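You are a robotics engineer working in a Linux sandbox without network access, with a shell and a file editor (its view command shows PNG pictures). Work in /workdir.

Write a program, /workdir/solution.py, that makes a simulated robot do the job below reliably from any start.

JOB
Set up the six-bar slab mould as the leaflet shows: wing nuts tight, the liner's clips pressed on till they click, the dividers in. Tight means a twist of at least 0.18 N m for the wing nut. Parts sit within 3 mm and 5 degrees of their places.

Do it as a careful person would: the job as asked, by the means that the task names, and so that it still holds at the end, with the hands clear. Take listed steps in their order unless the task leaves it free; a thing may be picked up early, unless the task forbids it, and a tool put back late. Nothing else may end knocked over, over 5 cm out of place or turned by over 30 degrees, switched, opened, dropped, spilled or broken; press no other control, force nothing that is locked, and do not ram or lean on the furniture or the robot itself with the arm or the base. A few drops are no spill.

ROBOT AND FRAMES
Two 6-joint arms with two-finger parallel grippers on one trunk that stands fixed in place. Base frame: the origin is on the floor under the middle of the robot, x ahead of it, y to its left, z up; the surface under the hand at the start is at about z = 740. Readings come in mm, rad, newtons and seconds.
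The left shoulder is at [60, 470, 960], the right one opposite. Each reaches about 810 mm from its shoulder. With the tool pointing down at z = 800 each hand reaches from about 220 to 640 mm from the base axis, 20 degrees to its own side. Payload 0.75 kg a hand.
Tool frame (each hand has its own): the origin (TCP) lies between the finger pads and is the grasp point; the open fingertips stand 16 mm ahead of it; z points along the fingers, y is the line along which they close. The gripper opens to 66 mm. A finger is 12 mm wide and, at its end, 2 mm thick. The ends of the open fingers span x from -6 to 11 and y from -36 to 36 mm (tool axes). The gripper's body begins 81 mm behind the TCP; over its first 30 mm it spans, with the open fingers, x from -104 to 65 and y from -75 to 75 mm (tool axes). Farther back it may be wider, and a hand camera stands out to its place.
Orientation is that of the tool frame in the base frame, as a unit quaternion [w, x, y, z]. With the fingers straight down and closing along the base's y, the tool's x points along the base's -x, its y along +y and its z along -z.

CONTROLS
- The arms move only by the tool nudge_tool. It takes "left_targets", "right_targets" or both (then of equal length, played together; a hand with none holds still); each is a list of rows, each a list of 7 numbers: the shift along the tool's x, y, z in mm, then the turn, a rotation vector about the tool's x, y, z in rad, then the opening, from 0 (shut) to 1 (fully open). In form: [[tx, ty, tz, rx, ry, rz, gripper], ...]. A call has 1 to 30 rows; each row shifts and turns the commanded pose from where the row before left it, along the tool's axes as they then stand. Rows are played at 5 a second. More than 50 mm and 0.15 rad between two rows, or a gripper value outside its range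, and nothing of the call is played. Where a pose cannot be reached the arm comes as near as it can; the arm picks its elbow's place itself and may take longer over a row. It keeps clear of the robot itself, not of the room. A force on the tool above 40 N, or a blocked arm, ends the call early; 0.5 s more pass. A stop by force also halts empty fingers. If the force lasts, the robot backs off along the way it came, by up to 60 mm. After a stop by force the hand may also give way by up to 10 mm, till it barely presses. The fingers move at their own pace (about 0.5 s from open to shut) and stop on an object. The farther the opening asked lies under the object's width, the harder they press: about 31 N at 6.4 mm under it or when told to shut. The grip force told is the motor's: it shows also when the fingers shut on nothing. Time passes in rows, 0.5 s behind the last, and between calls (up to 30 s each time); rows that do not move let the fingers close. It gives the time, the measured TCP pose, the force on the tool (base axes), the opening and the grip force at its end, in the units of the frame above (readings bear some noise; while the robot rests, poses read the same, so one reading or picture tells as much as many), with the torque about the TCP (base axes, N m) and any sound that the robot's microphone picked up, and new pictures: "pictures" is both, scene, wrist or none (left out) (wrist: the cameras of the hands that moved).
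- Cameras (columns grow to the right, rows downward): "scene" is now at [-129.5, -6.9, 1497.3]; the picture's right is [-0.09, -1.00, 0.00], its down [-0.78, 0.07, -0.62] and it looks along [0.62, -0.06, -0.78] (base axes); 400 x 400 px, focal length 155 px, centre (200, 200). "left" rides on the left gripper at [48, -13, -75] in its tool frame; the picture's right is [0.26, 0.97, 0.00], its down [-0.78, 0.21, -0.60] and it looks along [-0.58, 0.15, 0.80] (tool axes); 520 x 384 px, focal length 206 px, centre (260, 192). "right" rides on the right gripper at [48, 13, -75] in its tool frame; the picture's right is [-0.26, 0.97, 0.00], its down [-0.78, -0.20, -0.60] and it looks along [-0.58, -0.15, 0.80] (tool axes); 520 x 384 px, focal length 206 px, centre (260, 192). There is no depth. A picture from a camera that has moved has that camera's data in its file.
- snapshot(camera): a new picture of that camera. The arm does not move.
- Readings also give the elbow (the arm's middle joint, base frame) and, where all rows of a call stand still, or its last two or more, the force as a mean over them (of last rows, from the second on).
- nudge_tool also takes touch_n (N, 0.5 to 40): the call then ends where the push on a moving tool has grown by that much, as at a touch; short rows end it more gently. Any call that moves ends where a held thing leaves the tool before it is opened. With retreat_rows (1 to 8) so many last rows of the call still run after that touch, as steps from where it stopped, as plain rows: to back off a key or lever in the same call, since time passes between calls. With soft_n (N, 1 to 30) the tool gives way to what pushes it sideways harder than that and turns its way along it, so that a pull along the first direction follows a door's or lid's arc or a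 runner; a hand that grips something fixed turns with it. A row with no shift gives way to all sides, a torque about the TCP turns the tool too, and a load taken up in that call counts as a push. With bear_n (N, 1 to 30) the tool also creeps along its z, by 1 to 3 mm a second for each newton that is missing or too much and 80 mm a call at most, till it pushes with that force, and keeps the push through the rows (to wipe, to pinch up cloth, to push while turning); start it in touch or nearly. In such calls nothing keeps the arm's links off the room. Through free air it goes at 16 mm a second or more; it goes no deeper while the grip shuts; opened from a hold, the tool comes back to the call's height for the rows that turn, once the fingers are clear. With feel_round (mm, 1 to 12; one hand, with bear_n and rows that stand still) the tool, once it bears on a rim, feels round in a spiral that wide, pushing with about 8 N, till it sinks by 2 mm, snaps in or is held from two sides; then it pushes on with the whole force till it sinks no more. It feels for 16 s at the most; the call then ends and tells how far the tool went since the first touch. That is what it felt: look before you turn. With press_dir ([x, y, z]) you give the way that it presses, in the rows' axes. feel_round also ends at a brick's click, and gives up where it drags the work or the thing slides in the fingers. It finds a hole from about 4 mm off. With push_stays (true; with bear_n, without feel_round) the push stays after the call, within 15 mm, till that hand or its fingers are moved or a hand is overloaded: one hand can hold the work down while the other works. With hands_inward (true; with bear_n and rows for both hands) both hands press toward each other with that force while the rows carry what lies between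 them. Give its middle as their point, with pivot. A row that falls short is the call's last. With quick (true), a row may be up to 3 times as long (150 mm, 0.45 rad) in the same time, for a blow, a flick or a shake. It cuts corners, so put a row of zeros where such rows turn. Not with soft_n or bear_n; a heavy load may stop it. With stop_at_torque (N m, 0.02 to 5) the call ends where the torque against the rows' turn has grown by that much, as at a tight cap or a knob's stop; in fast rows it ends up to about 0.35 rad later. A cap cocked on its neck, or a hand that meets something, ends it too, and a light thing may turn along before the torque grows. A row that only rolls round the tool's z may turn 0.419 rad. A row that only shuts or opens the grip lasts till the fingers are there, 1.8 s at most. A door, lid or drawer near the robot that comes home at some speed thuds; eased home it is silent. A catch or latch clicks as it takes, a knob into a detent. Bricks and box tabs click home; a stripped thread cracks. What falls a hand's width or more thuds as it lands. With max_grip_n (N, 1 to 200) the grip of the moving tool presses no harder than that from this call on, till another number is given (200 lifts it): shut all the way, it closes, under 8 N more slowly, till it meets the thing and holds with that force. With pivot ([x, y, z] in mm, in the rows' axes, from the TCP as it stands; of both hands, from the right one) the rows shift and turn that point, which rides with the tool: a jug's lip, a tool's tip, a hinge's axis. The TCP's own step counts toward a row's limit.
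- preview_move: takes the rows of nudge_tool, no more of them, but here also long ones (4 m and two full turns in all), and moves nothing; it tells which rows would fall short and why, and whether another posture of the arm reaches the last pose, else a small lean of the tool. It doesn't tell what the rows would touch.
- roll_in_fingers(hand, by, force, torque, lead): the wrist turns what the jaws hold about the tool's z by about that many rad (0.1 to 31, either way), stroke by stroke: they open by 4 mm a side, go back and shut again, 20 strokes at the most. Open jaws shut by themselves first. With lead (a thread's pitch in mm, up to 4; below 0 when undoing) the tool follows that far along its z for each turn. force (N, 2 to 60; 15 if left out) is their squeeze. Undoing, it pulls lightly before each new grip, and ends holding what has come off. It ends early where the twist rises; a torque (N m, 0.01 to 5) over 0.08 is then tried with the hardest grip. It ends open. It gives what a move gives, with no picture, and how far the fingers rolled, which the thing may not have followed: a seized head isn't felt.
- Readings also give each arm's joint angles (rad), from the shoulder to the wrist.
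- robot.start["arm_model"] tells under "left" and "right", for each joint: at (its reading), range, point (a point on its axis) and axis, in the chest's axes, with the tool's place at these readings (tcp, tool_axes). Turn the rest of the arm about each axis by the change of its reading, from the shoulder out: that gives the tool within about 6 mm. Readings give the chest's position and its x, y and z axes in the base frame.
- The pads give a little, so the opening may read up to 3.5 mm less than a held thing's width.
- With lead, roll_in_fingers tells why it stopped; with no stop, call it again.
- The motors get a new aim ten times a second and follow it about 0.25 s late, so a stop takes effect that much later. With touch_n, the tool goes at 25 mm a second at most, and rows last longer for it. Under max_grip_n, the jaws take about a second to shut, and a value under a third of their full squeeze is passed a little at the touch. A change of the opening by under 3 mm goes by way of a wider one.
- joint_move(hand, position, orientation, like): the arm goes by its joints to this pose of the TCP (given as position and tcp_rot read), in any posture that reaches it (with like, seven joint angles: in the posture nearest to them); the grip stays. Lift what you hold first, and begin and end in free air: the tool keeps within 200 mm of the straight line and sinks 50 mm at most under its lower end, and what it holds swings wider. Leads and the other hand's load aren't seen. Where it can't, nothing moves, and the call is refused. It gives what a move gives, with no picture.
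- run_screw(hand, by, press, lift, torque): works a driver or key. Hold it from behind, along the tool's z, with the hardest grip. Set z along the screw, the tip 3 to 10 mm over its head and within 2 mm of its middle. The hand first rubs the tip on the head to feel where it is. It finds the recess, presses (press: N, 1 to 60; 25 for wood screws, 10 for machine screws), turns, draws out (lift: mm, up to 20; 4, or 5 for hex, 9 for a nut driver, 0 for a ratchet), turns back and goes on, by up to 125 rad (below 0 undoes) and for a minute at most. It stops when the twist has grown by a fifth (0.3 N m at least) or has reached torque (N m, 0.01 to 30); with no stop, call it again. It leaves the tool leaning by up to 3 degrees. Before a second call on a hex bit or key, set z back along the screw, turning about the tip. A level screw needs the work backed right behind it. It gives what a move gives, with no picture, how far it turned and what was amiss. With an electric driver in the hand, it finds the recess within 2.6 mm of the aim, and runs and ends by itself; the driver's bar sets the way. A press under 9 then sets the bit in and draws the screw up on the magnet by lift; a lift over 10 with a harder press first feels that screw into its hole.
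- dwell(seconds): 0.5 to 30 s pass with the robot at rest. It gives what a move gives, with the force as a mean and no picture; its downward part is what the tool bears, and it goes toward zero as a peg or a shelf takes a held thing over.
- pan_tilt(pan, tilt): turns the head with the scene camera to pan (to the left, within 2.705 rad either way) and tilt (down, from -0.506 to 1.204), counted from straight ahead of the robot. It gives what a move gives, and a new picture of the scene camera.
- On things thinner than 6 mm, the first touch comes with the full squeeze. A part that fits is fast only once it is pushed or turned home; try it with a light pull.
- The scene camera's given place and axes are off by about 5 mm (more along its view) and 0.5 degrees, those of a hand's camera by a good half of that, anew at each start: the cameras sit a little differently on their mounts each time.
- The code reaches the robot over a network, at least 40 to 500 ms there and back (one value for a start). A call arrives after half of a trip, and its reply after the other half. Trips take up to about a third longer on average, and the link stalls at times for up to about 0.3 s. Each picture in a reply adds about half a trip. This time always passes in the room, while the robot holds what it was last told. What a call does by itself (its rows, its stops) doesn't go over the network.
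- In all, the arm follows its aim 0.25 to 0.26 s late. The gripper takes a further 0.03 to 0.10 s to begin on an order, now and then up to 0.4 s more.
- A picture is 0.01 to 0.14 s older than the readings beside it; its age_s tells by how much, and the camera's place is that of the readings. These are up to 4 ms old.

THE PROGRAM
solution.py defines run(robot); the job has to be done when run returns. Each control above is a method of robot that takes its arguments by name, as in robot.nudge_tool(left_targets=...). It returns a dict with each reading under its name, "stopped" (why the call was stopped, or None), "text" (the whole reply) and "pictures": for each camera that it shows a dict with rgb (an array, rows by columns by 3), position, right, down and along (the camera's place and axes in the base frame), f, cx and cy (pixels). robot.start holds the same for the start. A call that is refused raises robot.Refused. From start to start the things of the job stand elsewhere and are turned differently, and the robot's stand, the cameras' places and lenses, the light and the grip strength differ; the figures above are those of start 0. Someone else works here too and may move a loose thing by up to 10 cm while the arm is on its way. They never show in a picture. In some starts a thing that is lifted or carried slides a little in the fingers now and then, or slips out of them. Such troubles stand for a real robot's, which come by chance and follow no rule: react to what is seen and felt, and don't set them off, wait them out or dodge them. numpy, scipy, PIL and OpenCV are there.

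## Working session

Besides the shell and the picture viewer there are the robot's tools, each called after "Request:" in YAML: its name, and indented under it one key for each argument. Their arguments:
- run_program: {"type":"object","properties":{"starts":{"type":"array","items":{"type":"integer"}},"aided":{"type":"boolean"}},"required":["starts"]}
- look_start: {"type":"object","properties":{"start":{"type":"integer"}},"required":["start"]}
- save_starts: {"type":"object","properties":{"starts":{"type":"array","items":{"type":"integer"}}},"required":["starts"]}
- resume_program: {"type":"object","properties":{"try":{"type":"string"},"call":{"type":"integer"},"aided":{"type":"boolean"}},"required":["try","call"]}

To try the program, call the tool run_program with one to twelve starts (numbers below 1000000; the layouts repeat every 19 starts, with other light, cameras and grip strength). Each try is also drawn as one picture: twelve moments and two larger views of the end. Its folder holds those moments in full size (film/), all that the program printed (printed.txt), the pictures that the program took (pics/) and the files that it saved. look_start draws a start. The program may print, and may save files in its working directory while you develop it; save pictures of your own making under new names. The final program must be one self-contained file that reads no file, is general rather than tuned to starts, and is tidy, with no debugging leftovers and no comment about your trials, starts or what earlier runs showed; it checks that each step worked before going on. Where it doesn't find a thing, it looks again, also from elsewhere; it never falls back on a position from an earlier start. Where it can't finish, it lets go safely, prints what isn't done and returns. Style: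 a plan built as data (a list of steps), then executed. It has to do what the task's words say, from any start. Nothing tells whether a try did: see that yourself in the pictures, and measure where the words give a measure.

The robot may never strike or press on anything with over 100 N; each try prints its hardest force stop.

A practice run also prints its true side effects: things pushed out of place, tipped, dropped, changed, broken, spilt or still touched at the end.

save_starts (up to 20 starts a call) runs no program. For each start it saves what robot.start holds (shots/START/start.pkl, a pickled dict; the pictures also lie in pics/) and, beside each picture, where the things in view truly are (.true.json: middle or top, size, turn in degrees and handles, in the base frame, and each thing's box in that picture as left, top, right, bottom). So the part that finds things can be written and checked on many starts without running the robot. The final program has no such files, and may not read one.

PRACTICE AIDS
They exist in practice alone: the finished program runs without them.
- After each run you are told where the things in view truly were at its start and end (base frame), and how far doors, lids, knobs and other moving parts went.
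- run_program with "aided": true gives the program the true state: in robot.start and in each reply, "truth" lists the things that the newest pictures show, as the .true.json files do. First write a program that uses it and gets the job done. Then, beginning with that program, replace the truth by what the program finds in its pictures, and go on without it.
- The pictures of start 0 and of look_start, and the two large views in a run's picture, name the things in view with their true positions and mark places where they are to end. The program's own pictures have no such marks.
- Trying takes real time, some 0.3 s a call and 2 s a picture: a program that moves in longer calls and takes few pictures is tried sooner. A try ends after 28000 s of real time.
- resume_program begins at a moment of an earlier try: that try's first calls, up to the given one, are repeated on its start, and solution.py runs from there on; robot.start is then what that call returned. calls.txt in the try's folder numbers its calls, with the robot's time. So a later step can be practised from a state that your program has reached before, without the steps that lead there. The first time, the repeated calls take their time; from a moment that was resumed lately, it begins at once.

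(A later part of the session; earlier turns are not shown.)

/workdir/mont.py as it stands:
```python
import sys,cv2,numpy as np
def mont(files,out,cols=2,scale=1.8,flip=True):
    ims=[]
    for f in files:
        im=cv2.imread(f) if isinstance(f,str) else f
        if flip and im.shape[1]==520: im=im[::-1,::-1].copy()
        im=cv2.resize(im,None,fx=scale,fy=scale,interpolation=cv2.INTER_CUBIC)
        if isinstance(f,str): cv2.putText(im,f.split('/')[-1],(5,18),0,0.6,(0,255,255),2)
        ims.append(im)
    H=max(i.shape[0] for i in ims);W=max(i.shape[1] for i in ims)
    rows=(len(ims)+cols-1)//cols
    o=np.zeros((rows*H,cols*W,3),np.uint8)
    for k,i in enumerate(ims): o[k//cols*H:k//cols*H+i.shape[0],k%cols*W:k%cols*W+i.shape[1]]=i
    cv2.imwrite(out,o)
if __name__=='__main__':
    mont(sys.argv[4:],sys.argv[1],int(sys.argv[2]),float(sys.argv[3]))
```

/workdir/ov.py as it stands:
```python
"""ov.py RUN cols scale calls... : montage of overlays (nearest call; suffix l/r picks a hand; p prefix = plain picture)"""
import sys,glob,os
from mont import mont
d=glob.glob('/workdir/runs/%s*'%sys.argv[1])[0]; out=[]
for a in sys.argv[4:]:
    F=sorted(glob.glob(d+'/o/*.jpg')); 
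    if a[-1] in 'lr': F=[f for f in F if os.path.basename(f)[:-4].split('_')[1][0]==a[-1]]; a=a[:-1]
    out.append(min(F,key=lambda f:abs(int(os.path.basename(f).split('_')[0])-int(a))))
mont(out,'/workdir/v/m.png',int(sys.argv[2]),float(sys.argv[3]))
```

```bash
cd /workdir && cat src/h_*.py
```

```text
# ---------------------------------------------------------------- choosing grasps

@dataclass(eq=False)
class Grasp:
    pose: np.ndarray  # of the tool, in the part's axes
    width: float
    cost: float
    firm: bool = True  # whether it is good for seating the part, not just for carrying it
    push: float = 0.0  # how hard the fingers bear on the table as they shut
    other: 'Grasp' = None  # what it has become if the fingers stop at that other width

    @property
    def opening(self):
        return min(self.width + 14, FULL_OPENING)


def pinches(tip, yaw, width, leans, cost=0.0, **options):
    """Grasps from above, the fingers reaching down to `tip`; the jaws close along y turned by yaw, and lean about it."""
    return [Grasp(shift(*tip) @ turn(2, yaw + flip) @ shift(z=5 * abs(np.sin(lean * DEGREE)))
                  @ turn(1, np.pi + lean * DEGREE) @ shift(z=-16), width, cost + (lean / 40) ** 2, **options)
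            for lean in leans for flip in (0, np.pi)]


def plate_grasps(places, height, width, cost_per_mm):
    return [grasp for x in places for grasp in pinches((x, 0, height), 0, width, range(-60, 61, 15), abs(x) * cost_per_mm)]


def across_grasps(places, height, thickness, reach, firm=True):
    """Grasps over the whole height of a plate, from either face, with the fingertips `reach` past its middle."""
    return [Grasp(shift(x, -reach * s, height / 2) @ turn(0, s * np.pi / 2) @ turn(1, slant * DEGREE) @ turn(2, flip)
                  @ shift(z=-16), height, 2 + abs(x) / 15 + (slant / 30) ** 2 + 12 / thickness, firm)
            for x, s, slant, flip in product(places, BOTH, (-30, -15, 0, 15, 30), (0, np.pi))]


def round_grasps(centre, axes, width, cost):
    """Grasps for carrying only, from all round the line along which the jaws close: the y of `axes`."""
    return [Grasp(shift(*centre) @ axes @ turn(2, flip) @ turn(1, angle * DEGREE) @ shift(z=past - 16), width, cost + 6 / past, False)
            for angle, flip, past in product(range(0, 360, 10), (0, np.pi), (2.5, 4.5, 7))]


def scoops(pose):
    """Grasps from wing tip to wing tip of a nut that lies on its side, with the fingers' lower corners on the table.
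    Where one wing is lower than the other, the finger may pass over it and pinch the raised one."""
    (x, y, _), rolled = apply(pose, (0, 0, 12.5)), pose[2, 0]
    tilt = np.clip(rolled / 3, -0.06, 0.06)
    corner = inverse(pose) @ shift(x, y, ground(x, y) + 0.5 + 24 * abs(tilt)) @ turn(2, heading(pose)) @ turn(1, -tilt)
    grasps = []
    for s, size in product(BOTH, range(0, 56, 4)):
        for lean, edge in ((size, 5), (-size, -6)):
            tool = (corner @ turn(2, s * np.pi / 2) @ shift(x=edge * np.exp(-size / 13))
                    @ turn(1, np.pi + lean * DEGREE) @ shift(x=edge, z=-16))
            grasps.append(Grasp(tool, 34, 1 + (size / 40) ** 2 + (size * rolled / 5) ** 2, False, 4.0,
                                Grasp(shift(x=11.9 * np.sign(rolled)) @ tool, 12, 0, False)))
    return grasps


def list_grasps(kind):
    if kind is LONG_WALL:
        return plate_grasps((-60, -30, 0, 30, 60), 40, 18, 1 / 15) + across_grasps((-30, -15, 0, 15, 30), 62, 18, 5)
    if kind is END_WALL:
        return plate_grasps((-55, -30, -15, 0, 15, 30, 55), 42, 12, 1 / 30) + across_grasps((-35, 0, 35), 62, 12, 4, False)
    if kind is LONG_DIVIDER:
        return plate_grasps((-55, -12, 0, 12, 55), 38, 3, 1 / 50) + across_grasps((-55, 0, 55), 56, 3, 1, False)
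    if kind is SHORT_DIVIDER:
        return plate_grasps((-35, -20, 20, 35), 38, 3, 1 / 50) + across_grasps((-30, 30), 56, 3, 1, False)
    if kind is LINER:
        leans = range(-45, 46, 15)
        sides = [pinches((x, s * 62, 43), 0, 4, leans, abs(x) / 20) for x in (-25, 0, 25) for s in BOTH]
        ends = [pinches((s * 92, y, 43), np.pi / 2, 4, leans, 4) for y in (-16, 16) for s in BOTH]
        return sum(sides + ends, [])
    if kind is CLIP:
        grasps = (pinches((0, 0, 20.5), np.pi / 2, 31.5, (-60, -56, -52, -46, -38, -30, -15, 0, 15, 30))
                  + pinches((0, 0, 20), 0, 28, (-45, -30, -15, 0, 15, 30), 0.5))
        for grasp in grasps:  # its length and its width look alike
            grasp.other = Grasp(turn(2, np.pi / 2) @ grasp.pose, 59.5 - grasp.width, 0)
        return grasps + round_grasps((0, 0, 21), turn(2, np.pi / 2), 31.5, 2) + round_grasps((0, 0, 21), np.eye(4), 28, 2)
    wings = [grasp for s in BOTH for grasp in pinches((s * 13, 0, 9.5), 0, 2.6, range(-45, 46, 15), 2, firm=False)]
    return (pinches((0, 0, 1.5), 0, 12.6, (-40, -30, -20, -10, 0, 10, 20, 30), push=2.0) + wings
            + round_grasps((0, 0, 12.5), turn(2, np.pi / 2), 35, 3))


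@lru_cache(maxsize=None)
def grasps_of(kind):
    """The grasps of a kind of part in which only the fingers touch it."""
    def touches(grasp):
        body = np.vstack([solid.skin(12) for solid in hand_shape(0, 0).solids[6:]])
        return depth_outside(kind.shape, apply(grasp.pose, body)).min() < 4
    return [grasp for grasp in list_grasps(kind) if not touches(grasp)]


@dataclass
class Seat:
    """Where a part is to go: it comes down from `entry` above a goal, and may be let go up to `early` above it.
    The hand must be able to turn it there by `twist` either way."""
    goals: list
    entry: float
    early: float
    twist: float = 0.0


@dataclass
class Move:
    """An arm with a grasp on a part that is at a pose; the part may be let go `early` mm above it."""
    arm: Arm
    grasp: Grasp
    pose: np.ndarray
    cost: float
    early: float = 0.0

    @property
    def tool(self):
        return self.pose @ self.grasp.pose


BACK_OFF = shift(z=-45)
SHOVE = 30.0


def come_to_rest(pose):
    """What becomes of a part that is let go on the board."""
    return settled(pose, 0.0) if pose[2, 2] > 0.75 else pose


def cheapest(moves, count=1):
    return sorted(moves, key=lambda move: move.cost)[:count]


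class Planner:
    """Finds how a part gets to its seat: directly, by setting it down for a new grasp, or from hand to hand."""

    def __init__(self, world, part, shunned=()):
        self.world, self.part, self.shunned = world, part, shunned
        self.terrain, self.grasps = Terrain(world, [part]), grasps_of(part.kind)
        self.leeway = 2.5 * bool(part.holder)  # a real grasp may reach a little deeper than the planned one
        if part.kind is NUT and part.pose[2, 2] < 0.5 and not part.holder:
            self.grasps = self.grasps + scoops(part.pose)

    def reach(self, arm, tools, lift, twisted=()):
        """The cost of working at tool poses, which includes backing off from them, lifting and twisting."""
        joints, cost = arm.solve(tools)
        for near in (tools @ BACK_OFF, shift(z=lift) @ tools, *twisted):
            there, more = arm.solve(near, joints)
            cost = cost + 0.3 * more + np.where(np.abs(there - joints).max(-1) < 0.8, 0, np.inf)
        return cost

    def crowding(self, arm, tool, opening):
        """The cost of having little room round the hand: infinite where there is none."""
        tools = np.array([tool @ shift(z=-back) for back in (0, 15, 45)])
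        for margin, cost in ((2, 0.0), (1, 4.0)):
            if self.terrain.hand_clearance(arm, tools, opening, margin).min() > -self.leeway:
                return cost
        return np.inf

    def candidates(self, arm, grasps, poses, lift, twist=0.0):
        """Moves that are within reach, the cheapest first; obstacles are not yet regarded."""
        holds, places = np.array([grasp.pose for grasp in grasps]), np.reshape(poses, (-1, 1, 4, 4))
        cost = self.reach(arm, places @ holds, lift, [places @ turn(2, s * twist) @ holds for s in BOTH if twist])
        cost += [grasp.cost + 3 * self.shunned.count(grasp) for grasp in grasps]
        order = np.argsort(cost, axis=None)[:np.isfinite(cost).sum()]
        return [Move(arm, grasps[j], poses[i], cost[i, j]) for i, j in zip(*np.unravel_index(order, cost.shape))]

    def picks(self):
        moves = [move for arm in self.world.arms for move in self.candidates(arm, self.grasps, [self.part.pose], 40)]
        for move in moves:
            move.cost += self.crowding(move.arm, move.tool, move.grasp.opening)
        return [move for move in moves if np.isfinite(move.cost)]

    def placings(self, seat, arms, grasps):
        """For each arm, grasp and goal the best move that seats the part."""
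        found, grasps = {}, [grasp for grasp in grasps if grasp.firm]
        for arm, early in product(arms if grasps else (), np.linspace(0, seat.early, int(seat.early / 5) + 1)):
            for goal_number, goal in enumerate(seat.goals):
                for move in self.candidates(arm, grasps, [shift(z=early) @ goal], seat.entry + 8 - early, seat.twist):
                    key, cost = (arm.name, goal_number, move.grasp), move.cost + early / 25 + 40 * norm(goal[:2, 2])
                    least = found[key].cost if key in found else np.inf
                    if cost < least - 0.5:
                        cost += self.crowding(arm, move.tool, min(move.grasp.width + 8, FULL_OPENING))
                        if cost < least:
                            found[key] = Move(arm, move.grasp, goal, cost, early)
        return list(found.values())

    def free_spots(self, rests=None):
        """Poses on the board in which the part would be free: in the given rests, else upright or about to tip so."""
        kind = self.part.kind
        xs, ys = (np.arange(kind.shape.low[i] - 3, kind.shape.high[i] + 5, 4) for i in (0, 1))
        foot = np.column_stack(grid(xs, ys, [10.5]))
        poses = np.array([shift(x, y) @ turn(2, yaw * DEGREE) for x, y, yaw in zip(*grid(
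            (-128, -100, -20, 60), np.arange(-210, 400, 35), np.arange(0, 360, 30)))])
        points = apply(poses, foot)
        poses = poses[(self.terrain.clearance(points, 2) > 0) & (points[..., 0].min(1) > -152)]
        if rests is None:
            angles = (0, -14, 14, -26, 26) if kind.small and self.part.pose[2, 2] < 0.5 else (0,)
            rests = [kind.resting(turn(0, angle * DEGREE)) for angle in angles]
        return (poses[:, None] @ np.array(rests)).reshape(-1, 4, 4)

    def by_table(self, takes, placings, rests=None):
        """The best (cost, take, setting down, placing) with a new grasp on the board in between."""
        spots, best, legs = self.free_spots(rests), [], []
        for ends, poses in ((takes, spots), (placings, np.array([come_to_rest(spot) for spot in spots]).reshape(-1, 4, 4))):
            costs = np.array([self.reach(end.arm, poses @ end.grasp.pose, 40) + end.cost for end in ends])
            for end, cost in zip(ends, costs):
                lowest = apply(poses @ end.grasp.pose, end.arm.shape(end.grasp.opening).points)[..., 2].min(1)
                cost += np.where(lowest > -self.leeway * (ends is takes), 20 * (1 - poses[:, 2, 2]), np.inf)
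            legs.append((ends, poses, costs))
        for spot in np.argsort(sum(costs.min(0) for _, _, costs in legs))[:60]:
            chosen = [next(((costs[i, spot], ends[i]) for i in np.argsort(costs[:, spot])[:12] if np.isfinite(costs[i, spot])
                            and self.crowding(ends[i].arm, poses[spot] @ ends[i].grasp.pose, ends[i].grasp.opening) < 9), None)
                      for ends, poses, costs in legs]
            if all(chosen):
                (first, take), (second, placing) = chosen
                best.append((first + second + 4, take, Move(take.arm, take.grasp, spots[spot], 0), placing))
                if len(best) > 5:
                    break
        return min(best, key=lambda way: way[0], default=None)

    def aside(self, takes):
        """The best way to move a nut that lies on its side to where a hand has room to set it upright."""
        rest = NUT.resting(turn(0, np.copysign(118, self.part.pose[2, 1]) * DEGREE))
        grasps = sorted(scoops(rest), key=lambda grasp: grasp.pose[2, 2])[:6]
        return self.by_table(takes, [Move(arm, grasp, rest, 10 + 30 * (1 + grasp.pose[2, 2]))
                                     for arm, grasp in product(self.world.arms, grasps)], [rest])

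    def parking(self):
        """The best move that sets the held part down on a free spot: upright if possible, else as it is held."""
        arm, as_held = self.part.holder, [self.part.kind.resting(frame(self.part.pose[:3, :3]))]
        for rests, height in ((None, 0), (as_held, 0), (as_held, 8)):
            spots = shift(z=height) @ self.free_spots(rests)
            for move in self.candidates(arm, [Grasp(inverse(self.part.place), arm.opening, 0)], spots, 40)[:200]:
                if self.crowding(arm, move.tool, move.grasp.opening) < 9:
                    return move
        return None

    def press(self, spot):
        """The best move that puts the tips of shut fingers on a spot, their breadth across its x if possible."""
        pokes = [grasp for yaw in range(0, 180, 30) for grasp in pinches(
            (0, 0, 0), yaw * DEGREE, 0, range(-60, 61, 10), abs(yaw - 90) / 45)]
        moves = cheapest([move for arm in self.world.arms for move in self.candidates(arm, pokes, [spot], 40)], 100)
        return next((move for move in moves if self.crowding(move.arm, shift(z=5) @ move.tool, 0) < 9), None)

    def shove(self):
        """The best stroke (arm, tool poses, shift of the part) of shut fingers that gives the part more room."""
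        points, middle, strokes = apply(self.part.pose, self.part.kind.shape.points), self.part.middle, []
        floor, ways = points[:, 2].min(), turn(2, np.arange(0, 360, 30) * DEGREE)
        foot = np.c_[points[:, :2], np.full(len(points), floor + 2.5)]
        around = foot[:, None, None] + ways[:, :3, 0] * np.array([10, 20, 35])[:, None, None]
        pokes = [grasp for yaw in (0, np.pi / 2) for grasp in pinches((0, 0, 0), yaw, 0, range(-45, 46, 15))]
        for way in ways:
            push = SHOVE * way[:3, 0]
            room = np.mean(self.terrain.clearance((around + push)[..., None, :], 0) > 0)
            start = np.r_[middle[:2], floor] - (((middle - points) @ way[:3, 0]).max() + 7) * way[:3, 0]
            step_up = max(-self.terrain.clearance(start[None], 2) - 10, 0)
            if step_up < 11 and self.terrain.clearance(foot + push, 0) > 0 and (middle + push)[0] > min(middle[0] - 1, -120):
                stops = [frame(way[:3, :3], start + offset) for offset in ((step_up + 3.5) * Z, 0.4 * push + 1.5 * Z, 1.3 * push + 1.5 * Z)]
                for move in cheapest([move for arm in self.world.arms for move in self.candidates(arm, pokes, stops[:1], 40)], 20):
                    tools = [stop @ move.grasp.pose for stop in stops]
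                    cost = move.cost + self.crowding(move.arm, tools[0], 0) + self.crowding(move.arm, shift(z=2) @ tools[-1], 0)
                    strokes += [(cost / 50 - room + 0.1 * way[0, 0] * (middle[0] > 100), move.arm, tools, push)] if cost < 99 else []
        return min(strokes, key=lambda stroke: stroke[0])[1:] if strokes else None

    def by_air(self, takes, placings):
        """The best (cost, take, passing on, placing) with the other hand taking over in the air."""
        if not placings:
            return None
        middle = np.mean([arm.base[:3, 3] for arm in self.world.arms], 0)
        poses = np.array([shift(middle[0] + x, middle[1] + y, 150) @ turn(2, yaw * DEGREE) @ turn(0, tilt * DEGREE)
                          for x, y, yaw, tilt in zip(*grid((300, 380), (-100, 0, 100), range(0, 360, 30), (-50, -30, 0, 30, 50)))])
        poses = np.concatenate([poses @ twin for twin in self.part.kind.twins if twin[2, 2] * self.part.pose[2, 2] > -0.5])
        costs = [np.array([self.reach(end.arm, poses @ end.grasp.pose, 10) + end.cost for end in ends])
                 for ends in (takes, placings)]
        total = costs[0][:, None] + costs[1] + 3 * (1 - np.abs(poses[:, 2, 2]))
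        total[np.equal.outer([end.arm.side for end in takes], [end.arm.side for end in placings])] = np.inf
        best = total.min(2)
        for i, j in zip(*np.unravel_index(np.argsort(best, axis=None)[:min(1500, np.isfinite(best).sum())], best.shape)):
            if self.side_by_side(takes[i].grasp, placings[j].grasp):
                for k in np.argsort(total[i, j])[:3]:
                    if np.isfinite(total[i, j, k]) and self.arms_clear(poses[k], takes[i], placings[j]):
                        return total[i, j, k] + 6, takes[i], Move(placings[j].arm, placings[j].grasp, poses[k], 0), placings[j]
        return None

    def relays(self, placings):
        """Holds of the other arm from which the part can be passed on for one of the best placings."""
        return [Move(self.world.other(move.arm), grasp, move.pose, move.cost + grasp.cost + 8)
                for move in cheapest(placings, 2) for grasp in cheapest(self.grasps, 50) if self.side_by_side(grasp, move.grasp)]

    def arms_clear(self, pose, *moves):
        """Whether both arms can hold the part at this pose."""
        clouds = [move.arm.cloud(move.arm.solve(pose @ move.grasp.pose)[0]) for move in moves]
        return min(self.terrain.clearance(cloud, 2) for cloud in clouds) > 5 and all(
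            cKDTree(a).query(b[-len(FOREARM_SKIN):])[0].min() > 50 for a, b in (clouds, clouds[::-1]))

    @staticmethod
    def side_by_side(first, second):
        """Whether two hands can hold a part with these grasps at once."""
        between = inverse(first.pose) @ second.pose
        if norm(between[:3, 3]) < 25:
            return False
        points = hand_shape(round(second.opening), 0).skin(10)
        points = np.vstack([apply(between @ shift(z=-back), points) for back in (0, 40)])
        return np.isinf(hand_tree(round(first.opening)).query(points, distance_upper_bound=12)[0]).all()

    def way(self, seat):
        """(cost, take, stop on the way or None, placing); `take` is the present grasp if the part is in a hand."""
        part, placings = self.part, self.placings(seat, self.world.arms, self.grasps)
        if part.holder:
            firm = bool(part.holder.grasp and part.holder.grasp.firm)
            takes = [Move(part.holder, Grasp(inverse(part.place), part.holder.opening, 0, firm), part.pose, 0)]
            direct = [(takes[0], move) for move in self.placings(seat, [part.holder], [takes[0].grasp])]
        else:
            takes = self.picks()
            direct = [(take, move) for take, move in product(takes, placings) if take.arm is move.arm and take.grasp is move.grasp]
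        ways = [(take.cost + move.cost, take, None, move) for take, move in direct]
        if takes and placings and min((way[0] for way in ways), default=np.inf) > cheapest(placings)[0].cost + 7:
            takes, placings = cheapest(takes, 80), cheapest(placings, 40)
            if part.kind in (END_WALL, LINER, NUT, CLIP):
                ways.append(self.by_table(takes, placings))
            if part.kind is NUT and part.pose[2, 2] < 0.5 and not any(ways):
                ways.append(self.aside(takes))
            if part.kind not in (NUT, CLIP):
                ways.append(self.by_air(takes, placings))
                if not any(ways):
                    ways.append(self.by_air(takes, self.relays(placings)))
        return min(filter(None, ways), key=lambda way: way[0], default=None)


@lru_cache(maxsize=None)
def hand_tree(opening):
    return cKDTree(hand_shape(opening, 0).skin(5))
```

```bash
cd /workdir && cat src/d_*.py; sed -n 1,400p dev/draw.py | head -80; cat lg.sh; sed -n 120,202p src/b_*.py
```

```text
# ---------------------------------------------------------------- one arm

FULL_OPENING = 66.0
UPPER_ARM, FOREARM, HAND_LENGTH = np.hypot(60, 300), 300.0, 200.0
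JOINT_RANGE = np.array([[-1.2, 2.2], [-1.7, 1.21], [0.1, 2.9], [-2.9, 2.9], [-1.75, 2.0], [-2.98, 2.98]])
SAG = np.array([0, 2.65, 2.0, 19, 7, 0]) * 1e-3  # rad for each N m of weight
FRICTION = np.array([6, 4.5, 3, 1, 1, 3]) * 1e-3  # rad that a joint trails its command
FRICTION_BY_LOAD = np.array([0, 1, 1, 0, 0, 0]) * 1e-3
LEVER = np.array([500, 500, 400, 120, 200, 80])  # roughly how far the hand moves for one rad of each joint
FOREARM_SKIN = rod(0, 0, 42, (0, FOREARM), 'black').skin(20)


def read_pose(reply, name):
    return frame(Rotation.from_quat(np.roll(reply[name + '_tcp_rot'], -1)).as_matrix(), reply[name + '_position'])


def read_camera(picture):
    axes = np.column_stack([picture[axis] for axis in ('right', 'down', 'along')])
    return frame(Rotation.from_matrix(axes).as_matrix(), picture['position'])


class Arm:
    """Kinematics of an arm, with what has been learnt about its errors."""

    def __init__(self, name, side, reply, board):
        self.name, self.side = name, side
        self.shoulder = shift(60, 470 * side, 960)
        self.base = inverse(board) @ self.shoulder
        self.offsets, self.wobble = np.zeros(6), np.zeros(6)
        self.held, self.grasp, self.hold, self.grip = None, None, 0.0, FULL_OPENING
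        self.sightings, self.tints = 0, []
        self.read(reply)
        self.mount = inverse(self.shoulder @ self.links(self.joints)[6]) @ read_camera(reply['pictures'][name])
        self.aim = None  # the joint angles of the commanded pose, while they are known

    def links(self, joints):
        """Frames of the six joints and of the tool, from the shoulder."""
        pose, frames = np.eye(4), []
        for i, link in enumerate((0, 0, (60, 0, 300), (0, 0, FOREARM), 0, 0)):
            angle = joints[..., i]
            pose = pose @ frame(None, link) @ (turn(1, angle) if i in (1, 2, 4) else turn(2, -self.side * angle))
            frames.append(pose)
        return frames + [pose @ shift(z=HAND_LENGTH)]

    def axes(self, frames):
        """A point on each joint's axis, and its direction."""
        return (np.array([pose[:3, 3] for pose in frames[:6]]),
                np.array([pose[:3, 1] if i in (1, 2, 4) else -self.side * pose[:3, 2] for i, pose in enumerate(frames[:6])]))

    def read(self, reply):
        """Takes the joint angles from a reply, refined by its finer reading of the tool's place."""
        joints = np.delete(reply[self.name + '_joint angles'], 2)
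        frames = self.links(joints)
        origins, axes = self.axes(frames)
        jacobian = np.cross(axes, frames[6][:3, 3] - origins).T
        miss = reply[self.name + '_position'] - apply(self.shoulder, frames[6][:3, 3])
        self.joints = joints + jacobian.T @ np.linalg.solve(jacobian @ jacobian.T + 300 ** 2 * np.eye(3), miss)
        self.opening = reply[self.name + '_grip_width']
        self.twist = reply[self.name + '_ft_torque'] @ frames[6][:3, 2]

    def tool(self, joints=None):
        joints = self.joints if joints is None else joints
        return self.base @ self.links(joints + self.offsets)[6] @ from_vector(self.wobble)

    def camera(self):
        return self.tool() @ self.mount

    def solve(self, poses, near=None):
        """Joint angles for tool poses, and how awkward they are: infinitely so out of reach."""
        poses = inverse(self.base) @ poses @ inverse(from_vector(self.wobble))
        wrist = poses[..., :3, 3] - HAND_LENGTH * poses[..., :3, 2]
        distance, bend = norm(wrist), np.arctan2(60, 300)
        yaw = np.arctan2(wrist[..., 1], wrist[..., 0])
        shoulder = np.arctan2(norm(wrist[..., :2]), wrist[..., 2]) - bend - np.arccos(
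            np.clip((UPPER_ARM ** 2 + distance ** 2 - FOREARM ** 2) / (2 * UPPER_ARM * distance), -1, 1))
        elbow = bend + np.arccos(np.clip((distance ** 2 - UPPER_ARM ** 2 - FOREARM ** 2) / (2 * UPPER_ARM * FOREARM), -1, 1))
        rest = inverse(turn(2, yaw) @ turn(1, shoulder + elbow)) @ poses
        choices = np.stack([np.stack([
            -self.side * yaw, shoulder, elbow, -self.side * np.arctan2(s * rest[..., 1, 2], s * rest[..., 0, 2]),
            s * np.arccos(np.clip(rest[..., 2, 2], -1, 1)),
            -self.side * np.arctan2(s * rest[..., 2, 1], -s * rest[..., 2, 0])], -1) for s in BOTH]) - self.offsets
        room = np.minimum(choices - JOINT_RANGE[:, 0], JOINT_RANGE[:, 1] - choices).min(-1)
        cost = (np.maximum(distance - 570, 0) / 20) ** 2 + 3 * np.exp(-(choices[..., 4] / 0.25) ** 2)
        cost = cost + 0.15 * choices[..., 3] ** 2 + 1.5 * (choices[..., 4] < 0) + np.exp(-np.maximum(room, 0) / 0.1)
        cost = np.where((room > 0) & (distance < 603), cost, np.inf)
        flipped = np.argmin(cost if near is None else norm((choices - near)[..., :5]), axis=0) == 1
        return np.where(flipped[..., None], choices[1], choices[0]), np.where(flipped, cost[1], cost[0])

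    def weight(self, joints, push=0.0):
        """Torque about each joint, in N m, of gravity and of pushing down with so many newtons."""
        frames = self.links(joints)
        point = apply(self.held.place, self.held.kind.shape.centre) if self.held else (0, 0, 16)
        masses = [(1, 0.8, (42, 0, 210)), (2, 0.75, (0, 0, 195)), (6, 0.9, (-8, 0, -110)),
                  (6, (self.held.kind.mass if self.held else 0.0) - push / 9.81, point)]
        origins, axes = self.axes(frames)
        return sum((np.cross(apply(frames[link], centre) - origins, -9.81e-3 * mass * Z) * axes).sum(1)
                   * (np.arange(6) <= link) for link, mass, centre in masses)

    def command(self, joints, before, push=0.0):
        """The command that brings the soft joints from `before` to `joints`."""
        weight = self.weight(joints, push)
        way = np.clip((joints - before) * LEVER / 0.3, -1, 1)
        return joints - SAG * weight + way * (FRICTION + FRICTION_BY_LOAD * np.abs(weight))

    def shape(self, opening=None):
        return hand_shape(round(self.opening if opening is None else opening), self.side)

    def cloud(self, joints, step=12, opening=None):
        """Points on the hand, on what it holds and on the forearm."""
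        points = self.shape(opening).skin(step)
        if self.held:
            points = np.vstack([points, apply(self.held.place, self.held.kind.shape.skin(step))])
        frames = self.links(joints + self.offsets)
        return np.concatenate([apply(self.base @ frames[6], points), apply(self.base @ frames[2], FOREARM_SKIN)], -2)
def draw(view, things, scale=2, crop=None, mask=True):
    im = np.clip(view.rgb, 0, 255).astype(np.uint8)[:, :, ::-1].copy()
    if mask: im[view.hidden > 0] = im[view.hidden > 0] // 2 + np.array([30, 0, 0], np.uint8)
    im = cv2.resize(im, None, fx=scale, fy=scale, interpolation=cv2.INTER_CUBIC)
    for i, (shape, pose) in enumerate(things):
        e = Edges(view, shape, pose, things[:i] + things[i + 1:])
        if not e.count: continue
        sc, off, hid = e.search(3); f = (sc * np.exp(-.5 * (off / .6) ** 2)).sum(1)
        for u, w, h in zip(e.pixels, f, hid[:, 6]):
            if not h: cv2.circle(im, tuple(int(v) for v in ((u + .5) * scale - .5) * 16), 13, (0, 255, 0) if w > .3 else (0, 255, 255) if w > .12 else (255, 0, 255), -1, cv2.LINE_AA, 4)
    if crop is not None:
        c, r = crop; c = np.clip(np.array(c), r, view.size - r); x0, y0 = ((c - r) * scale).astype(int); im = im[y0:y0 + int(2 * r * scale), x0:x0 + int(2 * r * scale)]
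    return im[::-1, ::-1].copy()
for d in runs/$1*; do echo $d; sed 's/stops so far: [0-9]*, the hardest at [0-9]* N *|* *//; s/; the commanded pose is now.*//' $d/log.txt | grep -v 'found\|wring\|^      play\|!! [0-9]* [a-z_]* *$' | sed 's/np.float64//g; s/array//g; s/\(\.[0-9]\)[0-9]\{5,\}/\1/g' | grep -v "${2:-zzzz}" | cut -c1-${3:-150}; done
        solids += [block((-94, 94), (s * 60, s * 64), (0, 62), 'white'),
                   block((s * 90, s * 94), (-64, 64), (0, 62), 'white')]
        solids += [block((s * 85, s * 90), (k * 2.1, k * 4.1), (LINER_FLOOR, 44), 'white') for k in BOTH]
    return Shape(solids)


def divider_shape(half_length, slots, back):
    """A plate whose slots, at the given places along it, leave only the heights `back`."""
    ends = [-half_length] + [x + s * 2.6 for x in slots for s in (-1, 1)] + [half_length]
    solids = [block(ends[i:i + 2], (-1.5, 1.5), (0, 56), 'blue') for i in range(0, len(ends), 2)]
    return Shape(solids + [block((-half_length, half_length), (-1.5, 1.5), back, 'blue')])


def clip_shape():
    solids = [block((-15.1, 15.1), (-13.4, 13.4), (17.2, 28.4), 'black')]
    for s in BOTH:
        hip, knee, toe = (((-half, half), (s * (outer - 1.4), s * outer), z)
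                          for half, outer, z in ((15.1, 13.4, 17.2), (16, 14.2, 6), (16, 15.6, 0)))
        solids += [taper(knee, hip, 'black'), taper(toe, knee, 'black')]
    return Shape(solids)


def nut_shape():
    outline = ((6, 2), (12, 4.2), (17.5, 12.5), (14.6, 17.5), (11.6, 18), (9.1, 17.8), (6, 9))
    wings = [Solid([(s * x, y, z) for x, z in outline for y in (-1.3, 1.3)], 'steel') for s in BOTH]
    return Shape([rod(0, 0, 6.3, (0, 9), 'steel'), rod(0, 0, 3.1, (8, 9.05), 'hole')] + wings)


@lru_cache(maxsize=None)
def hand_shape(opening, side):
    """Fingers, gripper body, camera and wrist in the tool's axes; the camera is turned to one side."""
    solids = []
    for s in BOTH:
        tip, knuckle, root, foot = (
            (xs, (s * (opening / 2 + inner), s * (opening / 2 + outer)), z) for xs, inner, outer, z in (
                ((-5, 6), 0, 2.5, 16), ((-17, 19.5), 3, 23, -38), ((-24, 28), 5, 26, -58), ((-24, 24), 0, 26, -81)))
        solids += [taper(tip, knuckle, 'black'), taper(knuckle, root, 'black'), taper(root, foot, 'black')]
    camera = apply(turn(2, -0.26 * side), list(product((28, 63), (-20, 20), (-111, -72))))
    solids += [block((-30, 30), (-75, 75), (-111, -81), 'black'), Solid(camera, 'black'),
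               block((-104, -30), (-24, 24), (-122, -81), 'black'), block((-36, 36), (-36, 36), (-235, -111), 'black')]
    return Shape(solids, 50.0)


HALF_TURN = turn(2, np.pi)


@dataclass(frozen=True, eq=False)
class Kind:
    name: str
    shape: Shape
    mass: float = 0.0
    twins: tuple = (np.eye(4), HALF_TURN)  # the poses in which it looks the same
    lying: tuple = ()  # the turns (axis, degrees) at which it can lie other than upright

    @property
    def small(self):
        return self.shape.radius < 40

    def resting(self, rotation):
        """The pose in which it is turned so and rests on the origin."""
        points = apply(rotation, self.shape.points)
        return shift(*-(points.min(0) + points.max(0))[:2] / 2, -points[:, 2].min()) @ rotation

    def rests(self):
        """The poses in which it stands or lies on the origin."""
        return [self.resting(turn(axis, angle * DEGREE)) for axis, angle in ((0, 0),) + self.lying]


def upended(height):
    return shift(z=height) @ turn(1, np.pi)


BOARD = Kind('board', board_shape())
BASE = Kind('base', base_shape())
EMPTY_NEST = Kind('board with the base', Shape(BOARD.shape.solids + base_shape(BASE_X).solids))
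LONG_WALL = Kind('long wall', long_wall_shape(), 0.19, (np.eye(4), upended(62)), ((0, 90), (0, -90)))
END_WALL = Kind('end wall', Shape([block((-70.5, 70.5), (-6, 6), (0, 62), 'wood')]), 0.06,
                (np.eye(4), HALF_TURN, upended(62), upended(62) @ HALF_TURN), ((0, 90),))
NUT = Kind('wing nut', nut_shape(), 0.01, lying=((0, 104), (1, 35)))
LINER = Kind('liner', liner_shape(), 0.2)
CLIP = Kind('clip', clip_shape(), 0.01, lying=((0, 90), (1, 90), (0, 180)))
LONG_DIVIDER = Kind('long divider', divider_shape(89, (-30, 30), (0, 27)), 0.03, lying=((0, 90),))
SHORT_DIVIDER = Kind('short divider', divider_shape(59, (0,), (29, 56)), 0.02, lying=((0, 90),))
```

View /workdir/v/m.png

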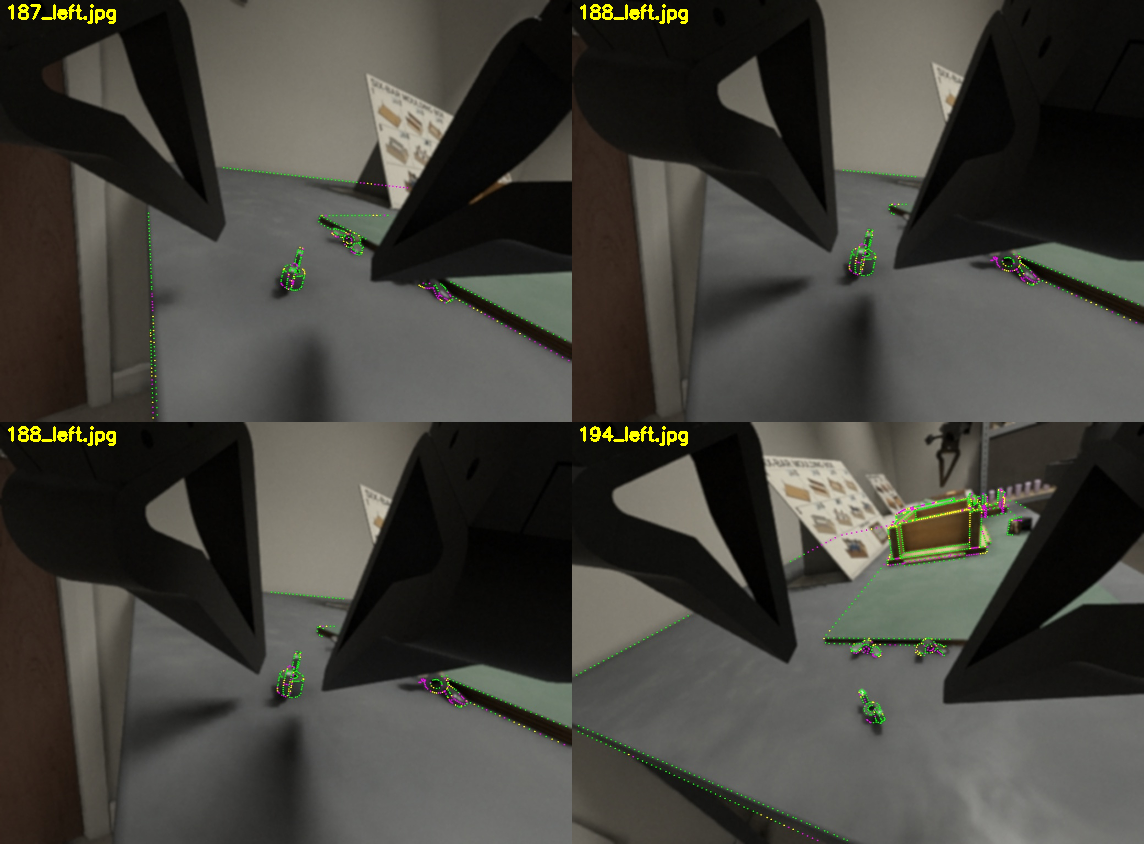

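```bash
cd /workdir && sh lg.sh 042_start37 'stroke\|roll ' 200 > /tmp/l37.txt; grep -n '190\|STEP' /tmp/l37.txt | head -80; cat dev/harness.py | wc -l; cat build.py; ls dev
```

```text
2:STEP find the parts [0 0s cpu 1]
3:STEP put on the far long wall [24 75s cpu 34]
12:STEP put on the near long wall [55 164s cpu 47]
24:STEP put in the right end wall [92 235s cpu 62]
33:STEP put in the left end wall [120 307s cpu 78]
40:STEP start the near left wing nut [136 337s cpu 83]
46:STEP tighten the near left wing nut [154 380s cpu 93]
50:STEP start the near right wing nut [184 476s cpu 94]
52:   !! 190 nudge_tool stopped in row 1 (left hand): the force on the tool passed its limit at 40 N (the readings are from after the stop)
54:STEP start the near right wing nut [193 496s cpu 100]
63:STEP tighten the near right wing nut [225 574s cpu 114]
67:STEP tighten the near right wing nut [249 648s cpu 114]
72:STEP start the far left wing nut [264 690s cpu 115]
80:STEP tighten the far left wing nut [294 760s cpu 124]
84:STEP tighten the far left wing nut [315 821s cpu 125]
89:STEP start the far right wing nut [333 872s cpu 126]
99:STEP start the far right wing nut [370 973s cpu 140]
103:STEP tighten the far right wing nut [381 992s cpu 142]
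107:STEP tighten the far right wing nut [389 1010s cpu 142]
111:STEP tighten the far right wing nut [400 1041s cpu 143]
117:STEP tighten the far right wing nut [416 1080s cpu 143]
121:STEP tighten the far right wing nut [428 1114s cpu 144]
126:STEP put in the liner [439 1140s cpu 145]
134:STEP press on the far right clip [455 1170s cpu 152]
146:STEP press on the far left clip [476 1218s cpu 164]
172:STEP press on the far left clip [543 1349s cpu 199]
175:STEP press on the far left clip [553 1372s cpu 206]
190:STEP press on the near right clip [579 1434s cpu 218]
207:STEP press on the near left clip [606 1488s cpu 229]
210:STEP press on the near left clip [611 1508s cpu 237]
229:STEP put in the long divider [662 1605s cpu 262]
249:STEP put in the long divider [726 1717s cpu 290]
268:STEP put in the long divider [784 1809s cpu 314]
287:STEP put in the long divider [842 1900s cpu 336]
288:  [842 1900s] approach right early 0.0 lean 43.8 cost 0.5
289:  [846 1906s] align [-3.3 3.8 2.9] [3.6 3.8 3.5] 0
290:  [848 1909s] depth [[-2. 4.7 60.1] [-1.1 4.7 62.4]] 0
306:STEP put in the long divider [900 1988s cpu 357]
325:STEP put in the long divider [958 2078s cpu 378]
327:STEP put in the left short divider [965 2097s cpu 378]
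330:STEP put in the left short divider [973 2116s cpu 387]
334:STEP put in the left short divider [984 2151s cpu 391]
341:STEP put in the right short divider [993 2164s cpu 395]
346:  [1003 2190s] down [[-0.4 0.1 4.7] [-0.4 -0.7 4.3]]
348:STEP check the mould [1009 2201s cpu 402]
21
import sys,glob
src=''.join(open(f).read() for f in sorted(glob.glob('/workdir/src/*.py')))
open('/workdir/prog.py','w').write(src)
if len(sys.argv)>1:
    tail='' if sys.argv[1]=='final' else '\n\n'+''.join(open('/workdir/dev/%s.py'%n).read() for n in ('harness','draw','state'))+'\n'+open('/workdir/dev/%s.py'%sys.argv[1]).read()
    open('/workdir/solution.py','w').write(src+tail)
draw.py
full.py
harness.py
nuts.py
state.py
survey.py
x1.py
x2.py
x3.py
```

```bash
cd /workdir && sed -n '50,62p;229,268p' /tmp/l37.txt; cat dev/state.py; sed -n 186,192p runs/042_start37/calls.txt | cut -c1-400
```

```text
STEP start the near right wing nut [184 476s cpu 94]
  [186 483s] inspect (84.1, ([ 48., 528.,   1.]), (138.0), (1.0)) (([ 47., 528.,   0.]), 137.0, 0)
   !! 190 nudge_tool stopped in row 1 (left hand): the force on the tool passed its limit at 40 N (the readings are from after the stop)
TROUBLE start the near right wing nut: the left arm was stopped: stopped in row 1 (left hand): the force on the tool passed its limit at 40 N (the readings are from after the stop)
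STEP start the near right wing nut [193 496s cpu 100]
  [194 500s] jump left wing nut 35.9 101 82.2 95 [-7.49 0.88 0.18 0.01 -0.01 0.04]
  [195 503s] inspect (78.3, ([ 52., 523.,   0.]), (140.0), (1.0)) (([ 52., 522.,   0.]), 140.0, 0)
  [199 515s] took wing nut [0. 0.] left w 12.6 11.6 True lean 29.9 [-1. 1.5 0.1]
  [208 539s] inspect (86.9, ([-127.,  -71.,    9.]), (91.0), (1.0)) (([-126.,  -71.,    9.]), 91.0, 0)
  [213 554s] took wing nut [ 1. -0.] right w 12.6 11.9 True lean 1.5 [-0.6 -1.4 -1.1]
  [214 556s] approach right early 0.0 lean 0.8 cost 0.0
  [218 564s] align [-0.5 -1.2 -0.9] [0.6 1.3 1.1] 0
  [221 570s] pull 0.5 91.3
STEP put in the long divider [662 1605s cpu 262]
  [667 1618s] took long divider [0. 0.] right w 3 1.9 True lean 45.5 [-3. 2.8 -1.4]
  [668 1620s] approach right early 0.0 lean 45.2 cost 0.4
  [672 1631s] align [-0.4 2. 4.4] [0.7 2. 5.2] 0
  [674 1634s] depth [[-1.8 0.7 54. ] [-0.8 0.7 55.5]] 0
  [676 1640s] depth [[-2.4 2.7 56.5] [-1.7 2.7 57.9]] 0
  [677 1644s] watcher True
  [683 1650s] align [-0.9 2.4 5.1] [1.1 2.4 6. ] 0
  [686 1653s] depth [[-1. 0.8 58. ] [ 0.5 0.8 58.5]] 0
  [689 1661s] depth [[-2.5 1.2 53.2] [-1. 1.2 56.5]] 0
  [695 1669s] align [-3.3 0.1 -2.5] [3.7 0.2 2.8] 0
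  [698 1672s] depth [[-0.5 0.9 57.4] [ 0.1 0.9 57.9]] 0
  [701 1679s] depth [[-4.4 5.1 55.1] [-4.1 5.1 58.6]] 0
  [707 1686s] align [-2.2 1. 0.8] [2.4 1. 1.2] 0
  [710 1689s] depth [[-2. 0.4 54.8] [-0.8 0.4 55.7]] 0
  [713 1696s] depth [[-1.3 1.4 53.2] [-0.1 1.4 56.1]] 0
  [719 1704s] align [-1.3 1.4 1.8] [1.3 1.4 2.3] 0
  [722 1707s] depth [[-1.9 1.5 54. ] [-1.1 1.5 55.6]] 0
  [725 1714s] depth [[-2. 4.9 57.2] [-2.3 4.8 60.6]] 0
TROUBLE put in the long divider: the long divider does not go in
STEP put in the long divider [726 1717s cpu 290]
  [726 1717s] approach right early 0.0 lean 44.3 cost 0.5
  [730 1723s] align [-3. 2.9 3.3] [3.1 2.9 3.7] 0
  [732 1726s] depth [[-3. 1.6 55.3] [-3.2 1.5 57.7]] 0
  [734 1732s] depth [[-3. 1.8 56.9] [-1.6 1.8 58.4]] 0
  [735 1734s] watcher True
  [741 1740s] align [-3.1 1.7 0.1] [3.2 1.7 0.4] 0
  [744 1744s] depth [[-1.2 2.9 57.8] [-0.6 2.8 59.9]] 0
  [747 1751s] depth [[-1.6 1.4 56.2] [-0. 1.3 57.6]] 0
  [753 1759s] align [-0.4 2. 4. ] [0.7 2.1 4.8] 0
  [756 1762s] depth [[-1.5 1.9 55.3] [-1. 1.8 58.3]] 0
  [759 1770s] depth [[-0.9 2.5 57.1] [-0. 2.5 59. ]] 0
  [765 1777s] align [-0.1 2.4 6. ] [0.4 2.4 7.2] 0
  [768 1780s] depth [[-0.9 2.3 58.2] [-0.5 2.3 59.7]] 0
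  [771 1788s] depth [[-1.1 1.9 56.7] [-0.1 1.9 57.9]] 0
  [777 1796s] align [-2.2 0.8 -2.9] [2.8 0.8 3.1] 0
  [780 1799s] depth [[-1.2 2.3 56.9] [-0.7 2.3 58.9]] 0
  [783 1806s] depth [[-0.9 2.3 57.1] [ 0.3 2.2 58.7]] 0
TROUBLE put in the long divider: the long divider does not go in
STEP put in the long divider [784 1809s cpu 314]
import io, hashlib
KINDLIST = [BOARD, BASE, EMPTY_NEST, LONG_WALL, END_WALL, NUT, LINER, CLIP, LONG_DIVIDER, SHORT_DIVIDER]
CLASSES = dict(World=World, Arm=Arm, Part=Part, Grasp=Grasp)
class P(pickle.Pickler):
    def persistent_id(s, o):
        if isinstance(o, Kind): return ('k', KINDLIST.index(o))
        if isinstance(o, type) and o in CLASSES.values(): return ('c', o.__name__)
class U(pickle.Unpickler):
    def persistent_load(s, p): return KINDLIST[p[1]] if p[0] == 'k' else CLASSES[p[1]]
import glob
def startno(): return int(os.getcwd().split('start')[-1].split('_')[0])
def checkpoint(robot, world, label, extra=None):
    os.makedirs('/workdir/states', exist_ok=True); r = robot.last
    name = '/workdir/states/%d_%.1f_%s.pkl' % (startno(), r['time'], '_'.join('%.1f' % v for v in list(r['left_position']) + list(r['right_position'])))
    with open(name, 'wb') as f: P(f).dump((world, robot.moved, extra, robot.info))
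    say('CHECKPOINT', label, 'call', robot.moved, 't %.0f' % robot.time)
def restore(robot):
    r = robot.start; here = np.r_[r['time'], r['left_position'], r['right_position']]
    F = sorted(glob.glob('/workdir/states/%d_*.pkl' % startno()), key=lambda f: norm(np.array(os.path.basename(f)[:-4].split('_')[1:], float) - here))
    say('restored', F[0], here)
    world, robot.calls, extra, robot.info = U(open(F[0], 'rb')).load(); return world, extra
BOARDS = [(482,-80),(532,-30),(482,20),(532,-30),(432,-30),(482,20),(482,20),(532,20),(482,20),(482,20),(532,20),(482,20),(432,-30),(482,20),(482,-30),(432,70),(482,-30),(482,-80),(482,20)]
KINDS = {'long wall':LONG_WALL,'end wall':END_WALL,'small liner':LINER,'long divider':LONG_DIVIDER,'short divider':SHORT_DIVIDER,'wing nut':NUT,'liner clip':CLIP,'mould base':BASE}
def layout(): return int(os.getcwd().split('start')[-1].split('_')[0]) % 19
def truth_of(robot, kind, near):
    ts = [(np.array(t['centre']) - [*BOARDS[layout()], 749], t['yaw'], t['tilt']) for t in robot.truth or [] if KINDS.get(t['name']) is kind]
    return min(ts, key=lambda t: norm(t[0] - near), default=None)
def add_truth(world):
    for t in pickle.load(open('/workdir/truth.pkl', 'rb'))[layout()]:
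        k = KINDS.get(t['name'])
        if k and k is not BASE:
            T = frame(None, t['c']) @ turn(2, t['yaw'] * DEGREE) @ frame(None, -k.shape.centre)
            if k is LONG_WALL and t['tilt'] > 80: T = frame(None, t['c']) @ turn(2, t['yaw'] * DEGREE) @ turn(0, np.pi / 2) @ shift(z=-31)
            world.add(k, T, spread((1.5, 1.5, 1), (1 + t['tilt'] % 90 * .7,) * 2 + (2,)))
ROBOT = None
def note(*a, trim=False):
    say('  [%d %.0fs]' % (ROBOT.calls, ROBOT.time), *[' '.join(str(np.round(x, 2 if np.shape(x) == (6,) else 1)).split()) if isinstance(x, (np.ndarray, float)) else x for x in a])
SHOTS = [0]
def spy(on=True):
    """saves an overlay of every absorbed view"""
    ab = World.absorb
    def absorb(s, arm, picture):
        v = ab(s, arm, picture); os.makedirs('o', exist_ok=True); SHOTS[0] += 1
        pickle.dump((ROBOT.calls, arm.name, v.camera, v.focal, np.median(arm.tints, 0), np.packbits(v.hidden > 0), [(KINDLIST.index(p.kind), p.pose, p.holder and p.holder.name, p.goal is not None) for p in [s.board] + s.parts], arm.tool(), arm.opening), open('views.pkl', 'ab'))
        cv2.imwrite('o/%03d_%s.jpg' % (ROBOT.calls, arm.name), draw(v, s.things(), 2, mask=False)); return v
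    World.absorb = absorb
    op = Mover.play
    def play(s, arm, path, *a, **k):
        q0 = arm.joints
        try: return op(s, arm, path, *a, **k)
        finally:
            t = [p for p in path if p is not None]
            if t:
                e = arm.joints - t[-1]
                pickle.dump((arm.name, ROBOT.calls, q0, np.array(t), arm.aim, arm.joints, arm.weight(t[-1]), arm.held and arm.held.kind.name, sys._getframe(2).f_code.co_name), open('plays.pkl', 'ab'))
                if VERBOSE or np.abs(e).max() > 0.04: say('      play', ROBOT.calls, arm.name, len(path), 'e', (e * 1e3).round(0), 'w %.1f' % arm.opening, *((t[-1],) if np.abs(e).max() > 0.06 else ()))
    Mover.play = play
VERBOSE = 0
186 483.2 s nudge_tool
187 488.5 s nudge_tool
188 490.0 s nudge_tool
189 491.9 s nudge_tool
190 492.8 s nudge_tool
191 493.8 s joint_move
192 495.1 s nudge_tool
```

```bash
cd /workdir && python3 ov.py 042_start37 3 0.45 672r 683r 683l 686l 689r 689l; sed -n '195,228p' /tmp/l37.txt
```

```text
  [587 1462s] jump right clip 57.6 101 71.3 113 [-0.16 -0.12 -0.25 -0.13 0.01 -0. ]
  [590 1468s] align [-0.8 1.4 -0.2] [0.9 1.4 0.2] 0
  [592 1470s] depth [[-1. -0.6 9.3] [-0.9 -0.6 9.2]] 0
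  [593 1473s] press 9 -0.8 [[-1.1 -0.8 -0.7] [-1.1 -0.8 -0.7]] False (([-31., -57.,  75.]), 90.0, 3)
  [594 1475s] press 16 -0.2 [[-0.9 -0.2 -0.8] [-0.8 -0.2 -0.7]] False (([-31., -56.,  75.]), 90.0, 3)
  [596 1477s] slide 3.0 2.5 2.7 False (([-32., -53.,  75.]), 91.0, 2)
  [598 1480s] slide -3.0 4.5 1.9 False (([-32., -54.,  79.]), 91.0, 2)
  [600 1482s] slide -3.0 4.5 -2.1 False (([-32., -58.,  75.]), 90.0, 2)
   !! 601 nudge_tool heard: snap | 
  [602 1484s] slide -3.0 4.5 -6.2 True (([-32., -62.,  75.]), 90.0, 1)
  [606 1488s] jump right clip 32.8 136 62.3 121 [-5.53 -1.2 1.2 -0.02 -0.02 -0.02]
  [606 1488s] left at [[ 0.8 -5.9 1.3] [ 1.6 -5.9 1.8]] 0 (([-32., -62.,  75.]), 90.0, 0)
STEP press on the near left clip [606 1488s cpu 229]
  [608 1497s] inspect (20.4, ([  86., -174.,   10.]), (177.0), (13.0)) (([  40., -215.,   14.]), -94.0, 0)
TROUBLE press on the near left clip: the clip is not where it was
STEP press on the near left clip [611 1508s cpu 237]
  [613 1516s] inspect (74.0, ([  40., -217.,   14.]), (85.0), (3.0)) (([  40., -215.,   14.]), -94.0, 0)
  [617 1527s] took clip [1. 1.] right w 28 27.5 True lean 46.0 [ 3.6 -1.8 0. ]
  [618 1529s] approach right early 0.0 lean 44.9 cost 0.3
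  [623 1542s] align [-1. 1.5 1.5] [1.1 1.7 1.6] 0
  [625 1544s] depth [[-1.4 1.8 12.3] [-1.2 1.8 12.4]] 0
  [627 1551s] depth [[-1.1 2.7 12.6] [-0.8 2.7 12.9]] 0
  [628 1554s] watcher True
  [634 1561s] align [-0.4 1.4 2. ] [0.5 1.5 2. ] 0
  [637 1564s] depth [[-0.9 1.1 13.2] [-0.7 1.1 13.4]] 1
  [640 1572s] depth [[-0.7 2.8 13.1] [-0.6 2.8 13.4]] 1
  [642 1574s] align [-0.6 0.3 2.3] [0.7 0.4 2.4] 0
  [645 1578s] depth [[-0.2 2.2 13.1] [-0. 2.2 13.5]] 1
  [648 1586s] depth [[-0.6 3.5 12.5] [-0.7 3.5 12.8]] 1
  [654 1594s] align [-1.8 0.4 -0.9] [1.9 0.5 1. ] 1
  [657 1597s] depth [[-1.5 0.9 11.3] [-1.2 0.9 11.6]] 1
   !! 658 nudge_tool heard: snap | 
  [658 1601s] press 9 -1.2 [[-0.8 -1.3 0. ] [-0.7 -1.3 -0.2]] True (([-32.,  64.,  75.]), -90.0, 1)
  [662 1605s] left at [[-0.6 -0.5 -0.7] [-1. -0.5 -0.6]] 0 (([-32.,  65.,  75.]), -90.0, 0)
```

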